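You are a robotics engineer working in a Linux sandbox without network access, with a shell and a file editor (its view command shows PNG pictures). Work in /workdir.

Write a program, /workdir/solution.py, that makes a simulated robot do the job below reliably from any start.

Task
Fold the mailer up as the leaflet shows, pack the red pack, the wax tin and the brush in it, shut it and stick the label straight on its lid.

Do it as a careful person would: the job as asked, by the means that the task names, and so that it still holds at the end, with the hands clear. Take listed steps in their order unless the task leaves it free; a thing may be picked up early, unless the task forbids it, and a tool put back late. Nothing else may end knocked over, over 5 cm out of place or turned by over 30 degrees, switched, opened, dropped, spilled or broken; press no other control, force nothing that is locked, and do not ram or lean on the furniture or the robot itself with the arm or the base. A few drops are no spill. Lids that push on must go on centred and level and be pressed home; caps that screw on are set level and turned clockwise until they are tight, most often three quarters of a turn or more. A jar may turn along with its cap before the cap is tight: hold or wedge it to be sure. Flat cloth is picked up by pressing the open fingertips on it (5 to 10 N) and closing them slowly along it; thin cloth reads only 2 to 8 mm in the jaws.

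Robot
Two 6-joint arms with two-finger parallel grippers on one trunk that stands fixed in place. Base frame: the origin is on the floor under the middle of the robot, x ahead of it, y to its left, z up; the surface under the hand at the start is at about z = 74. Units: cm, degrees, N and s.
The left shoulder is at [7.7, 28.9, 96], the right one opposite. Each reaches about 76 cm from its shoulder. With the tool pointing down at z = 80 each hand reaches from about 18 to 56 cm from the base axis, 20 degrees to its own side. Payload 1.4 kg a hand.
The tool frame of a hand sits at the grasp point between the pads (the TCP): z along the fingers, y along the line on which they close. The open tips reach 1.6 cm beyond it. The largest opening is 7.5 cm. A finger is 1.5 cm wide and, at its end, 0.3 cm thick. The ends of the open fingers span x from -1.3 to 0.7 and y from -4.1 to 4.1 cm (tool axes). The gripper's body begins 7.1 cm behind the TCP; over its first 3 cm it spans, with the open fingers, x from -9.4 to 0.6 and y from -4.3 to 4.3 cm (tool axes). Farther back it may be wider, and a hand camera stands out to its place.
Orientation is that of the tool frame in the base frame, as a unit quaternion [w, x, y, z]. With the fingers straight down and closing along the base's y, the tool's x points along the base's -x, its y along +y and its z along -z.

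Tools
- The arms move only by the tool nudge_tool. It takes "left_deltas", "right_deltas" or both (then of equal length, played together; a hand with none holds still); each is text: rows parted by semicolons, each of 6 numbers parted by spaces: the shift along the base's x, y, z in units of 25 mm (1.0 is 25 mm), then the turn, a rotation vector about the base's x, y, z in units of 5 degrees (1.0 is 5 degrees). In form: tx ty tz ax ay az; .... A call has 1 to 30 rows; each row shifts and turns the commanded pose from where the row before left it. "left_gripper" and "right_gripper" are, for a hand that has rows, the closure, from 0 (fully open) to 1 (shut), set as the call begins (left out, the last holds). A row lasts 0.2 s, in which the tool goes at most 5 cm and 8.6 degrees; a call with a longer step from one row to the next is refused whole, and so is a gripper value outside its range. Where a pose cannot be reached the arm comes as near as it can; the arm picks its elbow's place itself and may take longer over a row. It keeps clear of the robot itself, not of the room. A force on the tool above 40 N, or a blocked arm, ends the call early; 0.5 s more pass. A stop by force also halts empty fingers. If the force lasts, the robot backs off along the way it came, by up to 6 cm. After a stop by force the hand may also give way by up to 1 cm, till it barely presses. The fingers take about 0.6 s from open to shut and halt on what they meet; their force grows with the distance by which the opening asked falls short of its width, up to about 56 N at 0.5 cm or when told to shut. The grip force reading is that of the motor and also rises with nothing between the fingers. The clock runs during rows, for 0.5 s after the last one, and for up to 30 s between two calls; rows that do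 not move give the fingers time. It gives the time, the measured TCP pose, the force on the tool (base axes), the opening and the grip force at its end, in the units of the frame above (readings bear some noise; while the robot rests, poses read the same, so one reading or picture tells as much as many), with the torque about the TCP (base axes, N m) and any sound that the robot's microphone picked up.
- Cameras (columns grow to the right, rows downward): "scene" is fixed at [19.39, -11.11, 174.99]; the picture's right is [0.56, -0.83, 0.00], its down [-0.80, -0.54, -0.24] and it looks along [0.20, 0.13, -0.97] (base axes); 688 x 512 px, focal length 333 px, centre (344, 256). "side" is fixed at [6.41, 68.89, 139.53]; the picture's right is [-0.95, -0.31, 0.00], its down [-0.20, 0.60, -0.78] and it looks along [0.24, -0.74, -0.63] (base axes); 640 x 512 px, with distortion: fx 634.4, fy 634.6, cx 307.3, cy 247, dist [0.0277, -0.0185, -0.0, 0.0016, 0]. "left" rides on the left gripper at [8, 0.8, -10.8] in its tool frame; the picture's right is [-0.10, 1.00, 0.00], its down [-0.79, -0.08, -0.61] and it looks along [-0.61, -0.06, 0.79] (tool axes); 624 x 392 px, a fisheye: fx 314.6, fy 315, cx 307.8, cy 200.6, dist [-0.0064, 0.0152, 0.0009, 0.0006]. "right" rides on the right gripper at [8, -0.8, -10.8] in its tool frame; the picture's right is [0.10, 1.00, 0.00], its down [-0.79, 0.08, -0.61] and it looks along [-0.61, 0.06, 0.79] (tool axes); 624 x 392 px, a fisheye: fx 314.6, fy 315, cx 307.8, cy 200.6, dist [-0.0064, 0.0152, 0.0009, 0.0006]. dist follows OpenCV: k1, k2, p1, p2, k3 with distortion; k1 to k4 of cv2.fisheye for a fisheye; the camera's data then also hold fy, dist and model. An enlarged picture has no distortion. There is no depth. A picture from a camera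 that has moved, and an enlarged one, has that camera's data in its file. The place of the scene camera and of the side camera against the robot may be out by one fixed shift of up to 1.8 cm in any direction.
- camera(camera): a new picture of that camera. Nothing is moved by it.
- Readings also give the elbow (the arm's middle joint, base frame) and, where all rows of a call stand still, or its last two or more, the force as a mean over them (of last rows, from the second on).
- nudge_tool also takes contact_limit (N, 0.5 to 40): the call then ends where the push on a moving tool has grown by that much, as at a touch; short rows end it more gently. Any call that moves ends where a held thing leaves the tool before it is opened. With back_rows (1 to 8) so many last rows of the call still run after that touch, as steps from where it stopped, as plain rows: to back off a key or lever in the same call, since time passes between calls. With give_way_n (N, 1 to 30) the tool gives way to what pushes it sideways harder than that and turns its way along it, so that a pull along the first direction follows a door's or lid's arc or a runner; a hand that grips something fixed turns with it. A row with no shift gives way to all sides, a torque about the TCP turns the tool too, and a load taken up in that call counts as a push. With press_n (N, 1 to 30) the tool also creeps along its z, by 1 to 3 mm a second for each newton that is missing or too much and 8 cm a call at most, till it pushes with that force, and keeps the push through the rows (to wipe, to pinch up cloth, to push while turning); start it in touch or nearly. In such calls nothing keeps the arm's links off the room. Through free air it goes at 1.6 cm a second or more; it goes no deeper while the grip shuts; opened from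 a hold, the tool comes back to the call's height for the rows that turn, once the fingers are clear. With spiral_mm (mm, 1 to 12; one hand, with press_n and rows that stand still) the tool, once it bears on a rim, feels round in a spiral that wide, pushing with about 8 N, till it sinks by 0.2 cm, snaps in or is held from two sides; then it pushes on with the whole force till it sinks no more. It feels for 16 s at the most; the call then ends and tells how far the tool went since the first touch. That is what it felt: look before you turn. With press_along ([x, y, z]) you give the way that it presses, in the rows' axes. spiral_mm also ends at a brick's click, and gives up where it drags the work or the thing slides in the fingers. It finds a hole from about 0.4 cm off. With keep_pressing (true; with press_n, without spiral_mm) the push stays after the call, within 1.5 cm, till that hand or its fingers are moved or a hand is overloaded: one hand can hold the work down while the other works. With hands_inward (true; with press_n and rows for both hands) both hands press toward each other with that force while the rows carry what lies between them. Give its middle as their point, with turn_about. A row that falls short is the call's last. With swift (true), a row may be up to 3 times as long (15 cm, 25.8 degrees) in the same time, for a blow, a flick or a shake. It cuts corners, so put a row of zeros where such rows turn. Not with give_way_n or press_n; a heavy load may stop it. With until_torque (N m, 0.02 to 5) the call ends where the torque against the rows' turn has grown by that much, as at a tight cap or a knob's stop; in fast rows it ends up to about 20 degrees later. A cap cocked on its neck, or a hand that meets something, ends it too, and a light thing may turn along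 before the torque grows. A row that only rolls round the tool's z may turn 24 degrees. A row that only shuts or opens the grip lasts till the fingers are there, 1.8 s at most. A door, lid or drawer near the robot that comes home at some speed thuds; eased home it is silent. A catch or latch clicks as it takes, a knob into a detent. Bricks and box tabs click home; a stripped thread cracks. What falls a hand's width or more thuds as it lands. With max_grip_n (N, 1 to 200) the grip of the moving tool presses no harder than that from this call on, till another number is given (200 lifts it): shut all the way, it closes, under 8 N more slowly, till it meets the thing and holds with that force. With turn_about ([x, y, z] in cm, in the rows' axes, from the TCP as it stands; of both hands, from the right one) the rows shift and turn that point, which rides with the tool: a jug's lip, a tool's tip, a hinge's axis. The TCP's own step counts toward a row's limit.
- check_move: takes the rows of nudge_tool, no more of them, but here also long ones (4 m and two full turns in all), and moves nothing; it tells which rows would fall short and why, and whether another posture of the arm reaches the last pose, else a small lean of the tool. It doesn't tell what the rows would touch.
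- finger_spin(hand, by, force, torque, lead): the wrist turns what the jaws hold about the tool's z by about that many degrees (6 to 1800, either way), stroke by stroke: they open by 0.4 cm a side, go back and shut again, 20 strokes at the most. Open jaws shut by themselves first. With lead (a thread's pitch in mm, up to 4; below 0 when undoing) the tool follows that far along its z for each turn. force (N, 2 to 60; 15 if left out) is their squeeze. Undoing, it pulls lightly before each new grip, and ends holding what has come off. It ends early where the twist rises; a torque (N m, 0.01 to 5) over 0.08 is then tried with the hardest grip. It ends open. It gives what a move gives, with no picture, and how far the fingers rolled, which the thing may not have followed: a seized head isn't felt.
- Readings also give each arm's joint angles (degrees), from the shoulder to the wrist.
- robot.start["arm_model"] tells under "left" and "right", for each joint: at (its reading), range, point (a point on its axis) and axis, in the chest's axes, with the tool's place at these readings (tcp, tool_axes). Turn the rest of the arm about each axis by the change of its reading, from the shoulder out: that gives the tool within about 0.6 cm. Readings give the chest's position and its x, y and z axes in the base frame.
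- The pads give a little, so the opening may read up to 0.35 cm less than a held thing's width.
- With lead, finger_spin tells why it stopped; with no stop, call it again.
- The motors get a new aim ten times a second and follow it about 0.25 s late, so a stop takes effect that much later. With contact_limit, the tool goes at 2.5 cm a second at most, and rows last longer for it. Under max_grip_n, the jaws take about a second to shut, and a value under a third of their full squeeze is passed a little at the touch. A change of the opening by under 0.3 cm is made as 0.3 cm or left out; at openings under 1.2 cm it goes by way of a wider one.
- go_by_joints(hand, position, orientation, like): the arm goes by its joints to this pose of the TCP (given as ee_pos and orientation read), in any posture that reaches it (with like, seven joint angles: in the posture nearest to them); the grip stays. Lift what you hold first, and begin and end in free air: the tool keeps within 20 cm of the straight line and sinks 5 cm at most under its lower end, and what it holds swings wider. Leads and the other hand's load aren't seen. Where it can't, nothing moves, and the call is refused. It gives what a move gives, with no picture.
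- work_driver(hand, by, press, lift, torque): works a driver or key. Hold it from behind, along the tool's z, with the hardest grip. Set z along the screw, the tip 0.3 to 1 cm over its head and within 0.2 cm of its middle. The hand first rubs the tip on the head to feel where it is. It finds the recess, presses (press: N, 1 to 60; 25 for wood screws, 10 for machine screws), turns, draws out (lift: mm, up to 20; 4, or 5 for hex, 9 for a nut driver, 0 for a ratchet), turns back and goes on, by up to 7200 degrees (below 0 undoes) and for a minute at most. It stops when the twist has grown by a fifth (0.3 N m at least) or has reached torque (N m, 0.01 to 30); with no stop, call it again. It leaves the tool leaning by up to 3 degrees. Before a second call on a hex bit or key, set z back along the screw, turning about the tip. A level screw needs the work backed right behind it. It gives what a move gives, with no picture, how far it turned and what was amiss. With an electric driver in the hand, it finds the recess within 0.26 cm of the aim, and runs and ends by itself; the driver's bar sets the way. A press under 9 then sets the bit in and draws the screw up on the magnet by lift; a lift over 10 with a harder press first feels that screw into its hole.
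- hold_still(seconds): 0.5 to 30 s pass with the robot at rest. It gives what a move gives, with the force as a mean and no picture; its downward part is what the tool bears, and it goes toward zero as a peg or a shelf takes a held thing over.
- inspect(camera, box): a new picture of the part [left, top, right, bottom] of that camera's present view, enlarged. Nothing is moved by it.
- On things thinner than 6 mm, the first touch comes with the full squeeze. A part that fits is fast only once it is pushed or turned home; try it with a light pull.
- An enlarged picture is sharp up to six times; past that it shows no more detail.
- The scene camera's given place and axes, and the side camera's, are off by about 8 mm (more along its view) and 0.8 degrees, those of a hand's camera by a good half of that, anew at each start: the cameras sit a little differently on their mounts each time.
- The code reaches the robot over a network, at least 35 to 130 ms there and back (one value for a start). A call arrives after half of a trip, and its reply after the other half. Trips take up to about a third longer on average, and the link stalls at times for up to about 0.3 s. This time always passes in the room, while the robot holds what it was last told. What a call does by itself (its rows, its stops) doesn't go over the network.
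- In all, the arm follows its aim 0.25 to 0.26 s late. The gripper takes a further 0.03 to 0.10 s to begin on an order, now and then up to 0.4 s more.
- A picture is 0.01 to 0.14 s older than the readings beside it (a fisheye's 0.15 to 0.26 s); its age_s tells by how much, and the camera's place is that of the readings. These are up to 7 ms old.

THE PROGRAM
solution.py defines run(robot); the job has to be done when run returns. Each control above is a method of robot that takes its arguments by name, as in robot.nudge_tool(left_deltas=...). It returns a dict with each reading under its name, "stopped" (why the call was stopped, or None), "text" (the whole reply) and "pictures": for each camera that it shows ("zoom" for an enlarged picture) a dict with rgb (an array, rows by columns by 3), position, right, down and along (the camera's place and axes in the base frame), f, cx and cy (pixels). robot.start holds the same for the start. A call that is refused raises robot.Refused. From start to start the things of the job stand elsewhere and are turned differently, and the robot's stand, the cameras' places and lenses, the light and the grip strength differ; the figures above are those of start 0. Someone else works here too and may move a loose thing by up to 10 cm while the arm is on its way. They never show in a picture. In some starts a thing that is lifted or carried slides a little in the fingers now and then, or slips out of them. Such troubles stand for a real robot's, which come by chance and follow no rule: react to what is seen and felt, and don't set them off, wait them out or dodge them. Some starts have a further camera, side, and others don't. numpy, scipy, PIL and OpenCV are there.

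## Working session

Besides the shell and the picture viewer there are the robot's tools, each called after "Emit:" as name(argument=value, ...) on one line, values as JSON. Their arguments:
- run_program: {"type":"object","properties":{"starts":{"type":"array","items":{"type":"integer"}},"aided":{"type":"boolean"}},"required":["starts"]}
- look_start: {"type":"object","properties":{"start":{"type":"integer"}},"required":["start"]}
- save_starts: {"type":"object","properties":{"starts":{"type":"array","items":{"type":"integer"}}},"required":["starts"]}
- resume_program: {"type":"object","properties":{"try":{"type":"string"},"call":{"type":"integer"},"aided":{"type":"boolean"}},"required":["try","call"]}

Start 0 reads:
time_s: 0.0
left_ee_pos: [31.1, 11.51, 99.15]
left_orientation: [-0.001, 0.005, 1.0, -0.006]
left_force: [-0.5, 0.4, 0.0]
left_ft_torque: [0.02, -0.02, -0.02]
left_gripper_width: 7.51
left_finger_force: 0.0
left_joint angles: [31.8, 16.6, 0.0, 82.9, 80.2, 89.3, 31.2]
left_elbow: [14.1, 25.0, 121.3]
right_ee_pos: [32.73, -21.86, 97.97]
right_orientation: [-0.001, 0.0, 1.0, 0.006]
right_force: [-0.3, 0.0, 0.1]
right_ft_torque: [-0.03, -0.01, 0.0]
right_gripper_width: 7.51
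right_finger_force: 0.0
right_joint angles: [14.3, 10.8, 0.0, 92.9, 76.3, 89.3, 14.3]
right_elbow: [12.7, -28.3, 121.9]
chest position: [-0.01, -0.02, 95.99]
chest axes: [[1.0, 0.0, 0.0], [0.0, 1.0, 0.0], [0.0, 0.0, 1.0]]
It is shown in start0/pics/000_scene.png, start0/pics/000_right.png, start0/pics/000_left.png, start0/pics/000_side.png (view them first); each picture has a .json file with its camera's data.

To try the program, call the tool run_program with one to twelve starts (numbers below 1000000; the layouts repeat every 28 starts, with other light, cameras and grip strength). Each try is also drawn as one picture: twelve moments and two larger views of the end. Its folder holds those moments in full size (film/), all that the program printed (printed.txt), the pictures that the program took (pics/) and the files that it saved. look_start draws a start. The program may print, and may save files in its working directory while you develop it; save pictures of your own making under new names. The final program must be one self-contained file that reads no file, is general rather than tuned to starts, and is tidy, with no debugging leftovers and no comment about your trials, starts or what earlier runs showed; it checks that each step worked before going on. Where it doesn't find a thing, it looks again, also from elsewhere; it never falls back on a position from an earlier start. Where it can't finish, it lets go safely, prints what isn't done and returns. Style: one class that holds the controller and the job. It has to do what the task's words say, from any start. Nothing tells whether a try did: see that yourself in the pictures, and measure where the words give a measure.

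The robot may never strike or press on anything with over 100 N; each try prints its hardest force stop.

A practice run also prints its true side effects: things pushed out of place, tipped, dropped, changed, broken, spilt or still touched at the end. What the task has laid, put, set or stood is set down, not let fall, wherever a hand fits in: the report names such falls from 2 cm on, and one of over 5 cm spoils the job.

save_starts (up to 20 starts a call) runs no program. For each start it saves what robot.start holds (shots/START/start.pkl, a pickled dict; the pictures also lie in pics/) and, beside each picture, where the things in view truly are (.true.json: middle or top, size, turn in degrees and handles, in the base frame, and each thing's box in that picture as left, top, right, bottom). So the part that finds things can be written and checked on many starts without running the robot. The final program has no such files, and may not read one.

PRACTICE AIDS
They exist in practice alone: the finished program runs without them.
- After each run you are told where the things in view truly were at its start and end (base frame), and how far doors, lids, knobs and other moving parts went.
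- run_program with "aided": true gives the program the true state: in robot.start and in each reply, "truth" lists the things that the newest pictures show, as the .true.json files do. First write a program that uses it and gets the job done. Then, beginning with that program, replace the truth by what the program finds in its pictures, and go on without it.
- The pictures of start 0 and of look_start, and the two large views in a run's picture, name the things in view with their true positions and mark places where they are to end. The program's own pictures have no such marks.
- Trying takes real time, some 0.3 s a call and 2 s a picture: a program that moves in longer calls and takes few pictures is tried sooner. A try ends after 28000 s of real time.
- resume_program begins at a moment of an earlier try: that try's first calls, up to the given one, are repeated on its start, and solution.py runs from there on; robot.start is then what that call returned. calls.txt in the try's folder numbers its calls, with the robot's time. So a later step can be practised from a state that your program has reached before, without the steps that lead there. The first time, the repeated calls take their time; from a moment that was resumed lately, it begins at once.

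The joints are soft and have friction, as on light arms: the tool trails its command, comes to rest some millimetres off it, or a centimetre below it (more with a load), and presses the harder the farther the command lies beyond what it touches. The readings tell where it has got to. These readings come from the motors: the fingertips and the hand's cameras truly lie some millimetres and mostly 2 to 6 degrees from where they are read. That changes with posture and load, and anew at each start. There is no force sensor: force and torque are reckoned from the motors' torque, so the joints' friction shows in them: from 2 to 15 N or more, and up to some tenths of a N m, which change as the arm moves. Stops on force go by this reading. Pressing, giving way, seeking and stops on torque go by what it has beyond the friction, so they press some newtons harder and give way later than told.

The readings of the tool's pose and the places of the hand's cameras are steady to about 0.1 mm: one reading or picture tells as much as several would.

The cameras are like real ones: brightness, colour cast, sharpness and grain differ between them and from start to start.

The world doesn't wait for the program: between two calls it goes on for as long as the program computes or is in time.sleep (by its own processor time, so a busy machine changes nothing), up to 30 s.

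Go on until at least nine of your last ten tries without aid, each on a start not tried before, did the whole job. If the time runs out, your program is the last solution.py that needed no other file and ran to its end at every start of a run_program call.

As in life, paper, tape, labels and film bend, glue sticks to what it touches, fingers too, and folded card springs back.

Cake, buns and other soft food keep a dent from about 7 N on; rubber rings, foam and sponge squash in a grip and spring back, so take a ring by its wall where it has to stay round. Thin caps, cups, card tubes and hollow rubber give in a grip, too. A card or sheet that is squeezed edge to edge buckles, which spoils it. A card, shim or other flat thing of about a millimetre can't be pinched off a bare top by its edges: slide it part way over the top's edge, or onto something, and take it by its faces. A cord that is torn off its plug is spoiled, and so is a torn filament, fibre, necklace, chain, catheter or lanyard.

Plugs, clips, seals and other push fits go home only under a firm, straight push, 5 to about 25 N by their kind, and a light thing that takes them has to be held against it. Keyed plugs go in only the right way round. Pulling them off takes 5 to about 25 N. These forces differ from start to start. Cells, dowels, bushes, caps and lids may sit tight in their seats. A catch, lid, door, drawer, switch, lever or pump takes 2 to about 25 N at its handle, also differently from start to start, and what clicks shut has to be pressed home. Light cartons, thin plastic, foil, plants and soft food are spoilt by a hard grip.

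```bash
cd /workdir; ls -laR . | head -50; cat start0/pics/*.json; nproc; python3 -c "import cv2,scipy,sys;print(cv2.__version__,scipy.__version__,sys.version)"
```

```text
.:
total 16
drwxr-xr-x  4 agent agent 4096 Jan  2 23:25 .
drwxr-xr-x 22 root  root  4096 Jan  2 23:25 ..
drwxr-xr-x  2 agent agent 4096 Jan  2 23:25 pics
drwxr-xr-x  3 agent agent 4096 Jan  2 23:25 start0

./pics:
total 8
drwxr-xr-x 2 agent agent 4096 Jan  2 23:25 .
drwxr-xr-x 4 agent agent 4096 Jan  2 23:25 ..

./start0:
total 12
drwxr-xr-x 3 agent agent 4096 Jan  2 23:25 .
drwxr-xr-x 4 agent agent 4096 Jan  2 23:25 ..
drwxr-xr-x 2 agent agent 4096 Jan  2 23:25 pics

./start0/pics:
total 1744
drwxr-xr-x 2 agent agent   4096 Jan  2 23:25 .
drwxr-xr-x 3 agent agent   4096 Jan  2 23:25 ..
-rw-r--r-- 1 agent agent    273 Jan  1  1970 000_left.json
-rw-r--r-- 1 agent agent 323493 Jan  1  1970 000_left.png
-rw-r--r-- 1 agent agent    272 Jan  1  1970 000_right.json
-rw-r--r-- 1 agent agent 380681 Jan  1  1970 000_right.png
-rw-r--r-- 1 agent agent    196 Jan  1  1970 000_scene.json
-rw-r--r-- 1 agent agent 571163 Jan  1  1970 000_scene.png
-rw-r--r-- 1 agent agent    269 Jan  1  1970 000_side.json
-rw-r--r-- 1 agent agent 480817 Jan  1  1970 000_side.png
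{"position": [23.24, 12.63, 109.84], "right": [0.1091, 0.9939, -0.0131], "down": [0.7864, -0.0782, 0.6127], "along": [0.608, -0.0771, -0.7902], "f": 314.6, "cx": 307.8, "cy": 200.6, "fy": 315.0, "dist": [-0.0064, 0.0152, 0.0009, 0.0006], "model": "fisheye", "age_s": 0.192}{"position": [24.89, -22.73, 108.69], "right": [-0.0974, 0.9952, 0.0118], "down": [0.7876, 0.0697, 0.6124], "along": [0.6085, 0.069, -0.7905], "f": 314.6, "cx": 307.8, "cy": 200.6, "fy": 315.0, "dist": [-0.0064, 0.0152, 0.0009, 0.0006], "model": "fisheye", "age_s": 0.232}{"position": [19.39, -11.11, 174.99], "right": [0.5599, -0.8285, 0.0], "down": [-0.8047, -0.5439, -0.238], "along": [0.1972, 0.1332, -0.9713], "f": 332.7, "cx": 344.0, "cy": 256.0, "age_s": 0.021}{"position": [6.41, 68.89, 139.53], "right": [-0.95, -0.3123, 0.0], "down": [-0.197, 0.5994, -0.7759], "along": [0.2423, -0.7371, -0.6309], "f": 634.4, "cx": 307.3, "cy": 247.0, "fy": 634.6, "dist": [0.0277, -0.0185, -0.0, 0.0016, 0], "model": "radial", "age_s": 0.021}2
4.12.0 1.16.1 3.13.15 (main, Aug  5 2026, 12:25:43) [GCC 15.3.0]
```

View /workdir/start0/pics/000_scene.png

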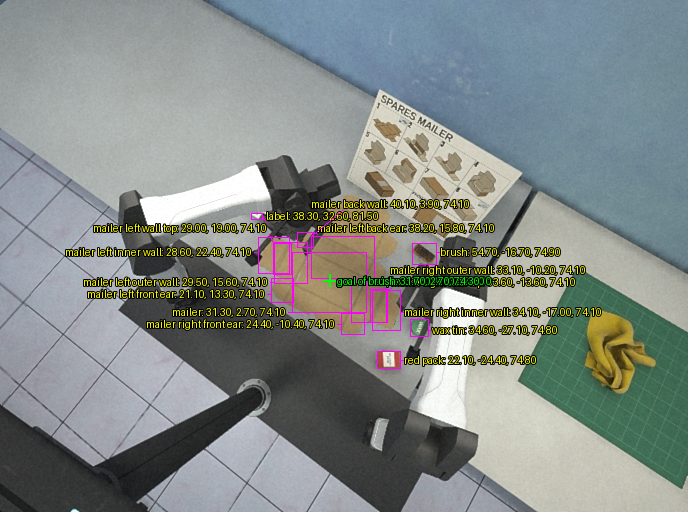

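View /workdir/start0/pics/000_right.png

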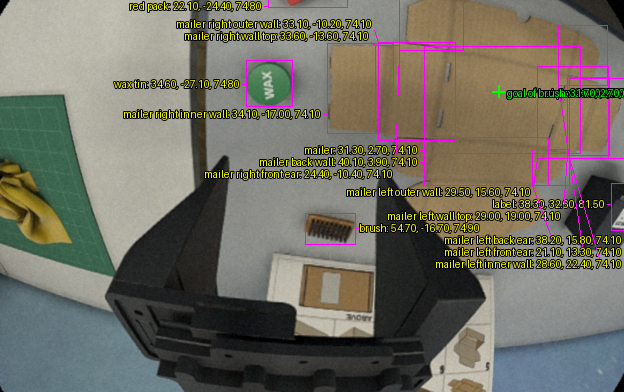

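View /workdir/start0/pics/000_left.png

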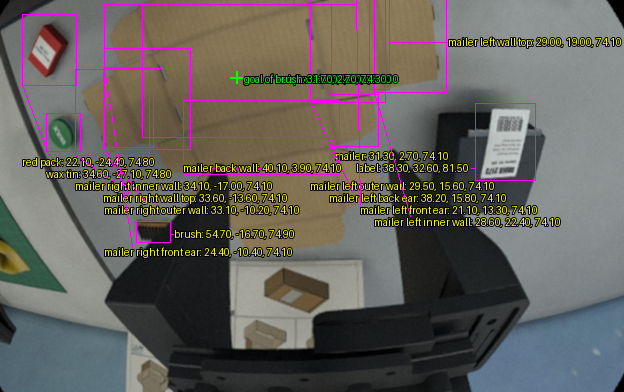

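View /workdir/start0/pics/000_side.png

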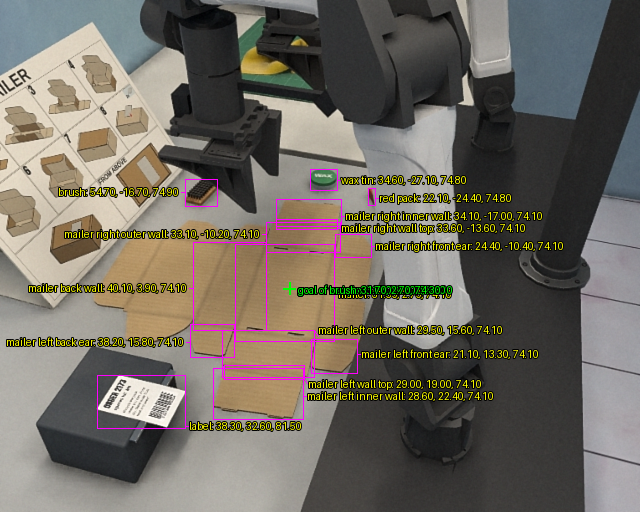

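Emit:
save_starts(starts=[0,1,2,3,4,5,6,7,8,9,10,11,12,13,14,15,16,17,18,19])

```text
shots/0: start.pkl, pics/000_scene.true.json, pics/000_right.true.json, pics/000_left.true.json, pics/000_side.true.json
shots/1: start.pkl, pics/000_scene.true.json, pics/000_right.true.json, pics/000_left.true.json, pics/000_side.true.json
shots/2: start.pkl, pics/000_scene.true.json, pics/000_right.true.json, pics/000_left.true.json, pics/000_side.true.json
shots/3: start.pkl, pics/000_scene.true.json, pics/000_right.true.json, pics/000_left.true.json, pics/000_side.true.json
shots/4: start.pkl, pics/000_scene.true.json, pics/000_right.true.json, pics/000_left.true.json, pics/000_side.true.json
shots/5: start.pkl, pics/000_scene.true.json, pics/000_right.true.json, pics/000_left.true.json, pics/000_side.true.json
shots/6: start.pkl, pics/000_scene.true.json, pics/000_right.true.json, pics/000_left.true.json, pics/000_side.true.json
shots/7: start.pkl, pics/000_scene.true.json, pics/000_right.true.json, pics/000_left.true.json, pics/000_side.true.json
shots/8: start.pkl, pics/000_scene.true.json, pics/000_right.true.json, pics/000_left.true.json, pics/000_side.true.json
shots/9: start.pkl, pics/000_scene.true.json, pics/000_right.true.json, pics/000_left.true.json, pics/000_side.true.json
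shots/10: start.pkl, pics/000_scene.true.json, pics/000_right.true.json, pics/000_left.true.json, pics/000_side.true.json
shots/11: start.pkl, pics/000_scene.true.json, pics/000_right.true.json, pics/000_left.true.json, pics/000_side.true.json
shots/12: start.pkl, pics/000_scene.true.json, pics/000_right.true.json, pics/000_left.true.json, pics/000_side.true.json
shots/13: start.pkl, pics/000_scene.true.json, pics/000_right.true.json, pics/000_left.true.json, pics/000_side.true.json
shots/14: start.pkl, pics/000_scene.true.json, pics/000_right.true.json, pics/000_left.true.json, pics/000_side.true.json
shots/15: start.pkl, pics/000_scene.true.json, pics/000_right.true.json, pics/000_left.true.json, pics/000_side.true.json
shots/16: start.pkl, pics/000_scene.true.json, pics/000_right.true.json, pics/000_left.true.json, pics/000_side.true.json
shots/17: start.pkl, pics/000_scene.true.json, pics/000_right.true.json, pics/000_left.true.json, pics/000_side.true.json
shots/18: start.pkl, pics/000_scene.true.json, pics/000_right.true.json, pics/000_left.true.json, pics/000_side.true.json
shots/19: start.pkl, pics/000_scene.true.json, pics/000_right.true.json, pics/000_left.true.json, pics/000_side.true.json
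```

Emit:
save_starts(starts=[20,21,22,23,24,25,26,27])

```text
shots/20: start.pkl, pics/000_scene.true.json, pics/000_right.true.json, pics/000_left.true.json, pics/000_side.true.json
shots/21: start.pkl, pics/000_scene.true.json, pics/000_right.true.json, pics/000_left.true.json, pics/000_side.true.json
shots/22: start.pkl, pics/000_scene.true.json, pics/000_right.true.json, pics/000_left.true.json, pics/000_side.true.json
shots/23: start.pkl, pics/000_scene.true.json, pics/000_right.true.json, pics/000_left.true.json, pics/000_side.true.json
shots/24: start.pkl, pics/000_scene.true.json, pics/000_right.true.json, pics/000_left.true.json, pics/000_side.true.json
shots/25: start.pkl, pics/000_scene.true.json, pics/000_right.true.json, pics/000_left.true.json, pics/000_side.true.json
shots/26: start.pkl, pics/000_scene.true.json, pics/000_right.true.json, pics/000_left.true.json, pics/000_side.true.json
shots/27: start.pkl, pics/000_scene.true.json, pics/000_right.true.json, pics/000_left.true.json, pics/000_side.true.json
```

```bash
cd /workdir; ls shots/0 shots/0/pics; cat shots/0/pics/000_scene.true.json; echo; python3 -c "
import pickle
d=pickle.load(open('shots/0/start.pkl','rb'))
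for k,v in d.items():
    if k!='pictures': print(k,':',v)
for k,v in d['pictures'].items():
    print(k,{a:(b.shape if a=='rgb' else b) for a,b in v.items()})
"
```

```text
shots/0:
pics
start.pkl

shots/0/pics:
000_left.json
000_left.png
000_left.true.json
000_right.json
000_right.png
000_right.true.json
000_scene.json
000_scene.png
000_scene.true.json
000_side.json
000_side.png
000_side.true.json
{"time_s": 0.0, "things": [{"name": "mailer", "centre": [31.3, 2.7, 74.1], "size": [19.6, 11.3, 0.3], "yaw": -82.0, "tilt": 0, "foot_top_z": [74.0, 74.3], "box": [292, 252, 366, 312]}, {"name": "red pack", "centre": [22.1, -24.4, 74.8], "size": [4.5, 6.2, 1.7], "yaw": 34.0, "tilt": 0, "foot_top_z": [74.0, 75.7], "box": [377, 351, 400, 368]}, {"name": "mailer inside", "top": [31.7, 2.7, 74.3], "size": [15.2, 8.6], "yaw": -82.0}, {"name": "wax tin", "centre": [34.6, -27.1, 74.8], "size": [5.0, 5.0, 1.7], "yaw": -168.0, "tilt": 0, "foot_top_z": [74.0, 75.7], "box": [410, 319, 428, 336]}, {"name": "brush", "centre": [54.7, -16.7, 74.9], "size": [3.4, 7.0, 1.8], "yaw": -5.0, "tilt": 0, "foot_top_z": [74.0, 75.8], "box": [412, 243, 436, 264]}, {"name": "label", "centre": [38.3, 32.6, 81.5], "size": [5.0, 8.5, 0.0], "yaw": -88.0, "tilt": 0, "foot_top_z": [81.4, 81.6], "box": [251, 213, 262, 219]}, {"name": "mailer right inner wall", "centre": [34.1, -17.0, 74.1], "handles": [[34.4, -19.3, 74.1]], "moves": "turns", "axis": [-0.99, -0.14, 0.0], "pivot": [33.7, -14.0, 74.1], "now": 0.0, "shut_open": [90.0, 0.0], "box": [372, 290, 400, 330]}, {"name": "mailer left outer wall", "centre": [29.5, 15.6, 74.1], "moves": "turns", "axis": [0.99, 0.14, 0.0], "pivot": [30.0, 12.4, 74.1], "now": -0.0, "shut_open": [90.0, 0.0], "box": [274, 242, 307, 283]}, {"name": "mailer right wall top", "centre":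 [33.6, -13.6, 74.1], "moves": "turns", "axis": [-0.99, -0.14, 0.0], "pivot": [33.6, -13.3, 74.1], "now": 0.0, "shut_open": [90.0, 0.0], "box": [370, 289, 387, 322]}, {"name": "mailer left wall top", "centre": [29.0, 19.0, 74.1], "moves": "turns", "axis": [0.99, 0.14, 0.0], "pivot": [29.1, 18.6, 74.1], "now": 0.0, "shut_open": [90.0, 0.0], "box": [273, 243, 291, 274]}, {"name": "mailer left back ear", "centre": [38.2, 15.8, 74.1], "handles": [[37.6, 17.6, 74.1]], "moves": "turns", "axis": [0.99, 0.14, 0.0], "pivot": [38.8, 13.3, 74.1], "now": 0.0, "shut_open": [90.0, 0.0], "box": [297, 232, 313, 247]}, {"name": "mailer right outer wall", "centre": [33.1, -10.2, 74.1], "moves": "turns", "axis": [-0.99, -0.14, 0.0], "pivot": [32.7, -7.1, 74.1], "now": -0.0, "shut_open": [90.0, 0.0], "box": [351, 278, 386, 322]}, {"name": "mailer left front ear", "centre": [21.1, 13.3, 74.1], "handles": [[21.2, 15.3, 74.1]], "moves": "turns", "axis": [0.99, 0.14, 0.0], "pivot": [21.2, 10.8, 74.1], "now": -0.0, "shut_open": [90.0, 0.0], "box": [271, 278, 293, 302]}, {"name": "mailer left inner wall", "centre": [28.6, 22.4, 74.1], "handles": [[28.2, 24.7, 74.1]], "moves": "turns", "axis": [0.99, 0.14, 0.0], "pivot": [29.0, 19.3, 74.1], "now": 0.0, "shut_open": [90.0, 0.0], "box": [258, 237, 289, 273]}, {"name": "mailer back wall", "centre": [40.1, 3.9, 74.1], "moves": "turns", "axis": [0.14, -0.99, 0.0], "pivot": [36.9, 3.5, 74.1], "now": -0.0, "shut_open": [90.0, 0.0], "box": [311, 236, 374, 278]}, {"name": "mailer right front ear", "centre": [24.4, -10.4, 74.1], "handles": [[25.1, -12.3, 74.1]], "moves": "turns", "axis": [-0.99, -0.14, 0.0], "pivot": [23.9, -8.0, 74.1], "now": -0.0, "shut_open": [90.0, 0.0], "box": [341, 313, 364, 334]}]}
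stopped : None
text : time_s: 0.0
left_ee_pos: [31.1, 11.51, 99.15]
left_orientation: [-0.001, 0.005, 1.0, -0.006]
left_force: [-0.5, 0.4, 0.0]
left_ft_torque: [0.02, -0.02, -0.02]
left_gripper_width: 7.51
left_finger_force: 0.0
left_joint angles: [31.8, 16.6, 0.0, 82.9, 80.2, 89.3, 31.2]
left_elbow: [14.1, 25.0, 121.3]
right_ee_pos: [32.73, -21.86, 97.97]
right_orientation: [-0.001, 0.0, 1.0, 0.006]
right_force: [-0.3, 0.0, 0.1]
right_ft_torque: [-0.03, -0.01, 0.0]
right_gripper_width: 7.51
right_finger_force: 0.0
right_joint angles: [14.3, 10.8, 0.0, 92.9, 76.3, 89.3, 14.3]
right_elbow: [12.7, -28.3, 121.9]
chest position: [-0.01, -0.02, 95.99]
chest axes: [[1.0, 0.0, 0.0], [0.0, 1.0, 0.0], [0.0, 0.0, 1.0]]
time_s : 0.0
left_ee_pos : [31.1, 11.51, 99.15]
left_orientation : [-0.001, 0.005, 1.0, -0.006]
left_force : [-0.5, 0.4, 0.0]
left_ft_torque : [0.02, -0.02, -0.02]
left_gripper_width : 7.51
left_finger_force : 0.0
left_joint angles : [31.8, 16.6, 0.0, 82.9, 80.2, 89.3, 31.2]
left_elbow : [14.1, 25.0, 121.3]
right_ee_pos : [32.73, -21.86, 97.97]
right_orientation : [-0.001, 0.0, 1.0, 0.006]
right_force : [-0.3, 0.0, 0.1]
right_ft_torque : [-0.03, -0.01, 0.0]
right_gripper_width : 7.51
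right_finger_force : 0.0
right_joint angles : [14.3, 10.8, 0.0, 92.9, 76.3, 89.3, 14.3]
right_elbow : [12.7, -28.3, 121.9]
chest position : [-0.01, -0.02, 95.99]
chest axes : [[1.0, 0.0, 0.0], [0.0, 1.0, 0.0], [0.0, 0.0, 1.0]]
arm_model : {'left': {'at': [31.83, 16.64, 0.0, 82.85, 80.22, 89.32, 31.21], 'range': [[-148.0, 173.0], [-88.0, 118.0], [0.0, 0.0], [2.0, 175.0], [-88.0, 88.0], [2.0, 178.0], [-118.0, 118.0]], 'point': [[6.0, 30.0, -4.09], [7.7, 28.94, 0.0], [7.7, 28.94, 0.0], [14.12, 24.96, 25.29], [35.49, 11.69, 27.17], [38.88, 9.59, 19.79], [35.52, 11.63, 16.24]], 'axis': [[0.0, 0.0, -1.0], [0.5274, 0.8496, 0.0], [0.0, 0.0, 0.0], [0.5274, 0.8496, 0.0], [0.5274, 0.8496, 0.0], [0.8496, -0.5274, 0.005], [0.002, 0.0128, 0.9999]], 'slides': [False, False, False, False, False, False, False], 'tcp': [31.09, 11.51, 3.15], 'tool_axes': [[-0.9999, 0.0109, 0.0019], [0.0109, 0.9999, -0.0128], [-0.002, -0.0128, -0.9999]]}, 'right': {'at': [14.3, 10.76, 0.0, 92.89, 76.31, 89.31, 14.26], 'range': [[-148.0, 173.0], [-88.0, 118.0], [0.0, 0.0], [2.0, 175.0], [-88.0, 88.0], [2.0, 178.0], [-118.0, 118.0]], 'point': [[6.0, -30.0, -4.09], [7.94, -29.5, 0.0], [7.94, -29.5, 0.0], [12.71, -28.29, 25.94], [37.16, -22.06, 25.99], [40.99, -21.08, 18.59], [37.15, -22.02, 15.06]], 'axis': [[0.0, 0.0, 1.0], [-0.247, 0.969, 0.0], [0.0, 0.0, 0.0], [-0.247, 0.969, 0.0], [-0.247, 0.969, 0.0], [-0.969, -0.247, -0.0007], [-0.0023, 0.0118, -0.9999]], 'slides': [False, False, False, False, False, False, False], 'tcp': [32.72, -21.86, 1.97], 'tool_axes': [[-1.0, -0.0007, 0.0023], [-0.0007, 0.9999, 0.0118], [-0.0023, 0.0118, -0.9999]]}}
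scene {'position': array([ 19.39, -11.11, 174.99]), 'right': array([ 0.5599, -0.8285,  0.    ]), 'down': array([-0.8047, -0.5439, -0.238 ]), 'along': array([ 0.1972,  0.1332, -0.9713]), 'f': 332.7, 'cx': 344.0, 'cy': 256.0, 'age_s': 0.021, 'rgb': (512, 688, 3)}
right {'position': array([ 24.89, -22.73, 108.69]), 'right': array([-0.0974,  0.9952,  0.0118]), 'down': array([0.7876, 0.0697, 0.6124]), 'along': array([ 0.6085,  0.069 , -0.7905]), 'f': 314.6, 'cx': 307.8, 'cy': 200.6, 'fy': 315.0, 'dist': array([-0.0064,  0.0152,  0.0009,  0.0006]), 'model': 'fisheye', 'age_s': 0.232, 'rgb': (392, 624, 3)}
left {'position': array([ 23.24,  12.63, 109.84]), 'right': array([ 0.1091,  0.9939, -0.0131]), 'down': array([ 0.7864, -0.0782,  0.6127]), 'along': array([ 0.608 , -0.0771, -0.7902]), 'f': 314.6, 'cx': 307.8, 'cy': 200.6, 'fy': 315.0, 'dist': array([-0.0064,  0.0152,  0.0009,  0.0006]), 'model': 'fisheye', 'age_s': 0.192, 'rgb': (392, 624, 3)}
side {'position': array([  6.41,  68.89, 139.53]), 'right': array([-0.95  , -0.3123,  0.    ]), 'down': array([-0.197 ,  0.5994, -0.7759]), 'along': array([ 0.2423, -0.7371, -0.6309]), 'f': 634.4, 'cx': 307.3, 'cy': 247.0, 'fy': 634.6, 'dist': array([ 0.0277, -0.0185, -0.    ,  0.0016,  0.    ]), 'model': 'radial', 'age_s': 0.021, 'rgb': (512, 640, 3)}
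```

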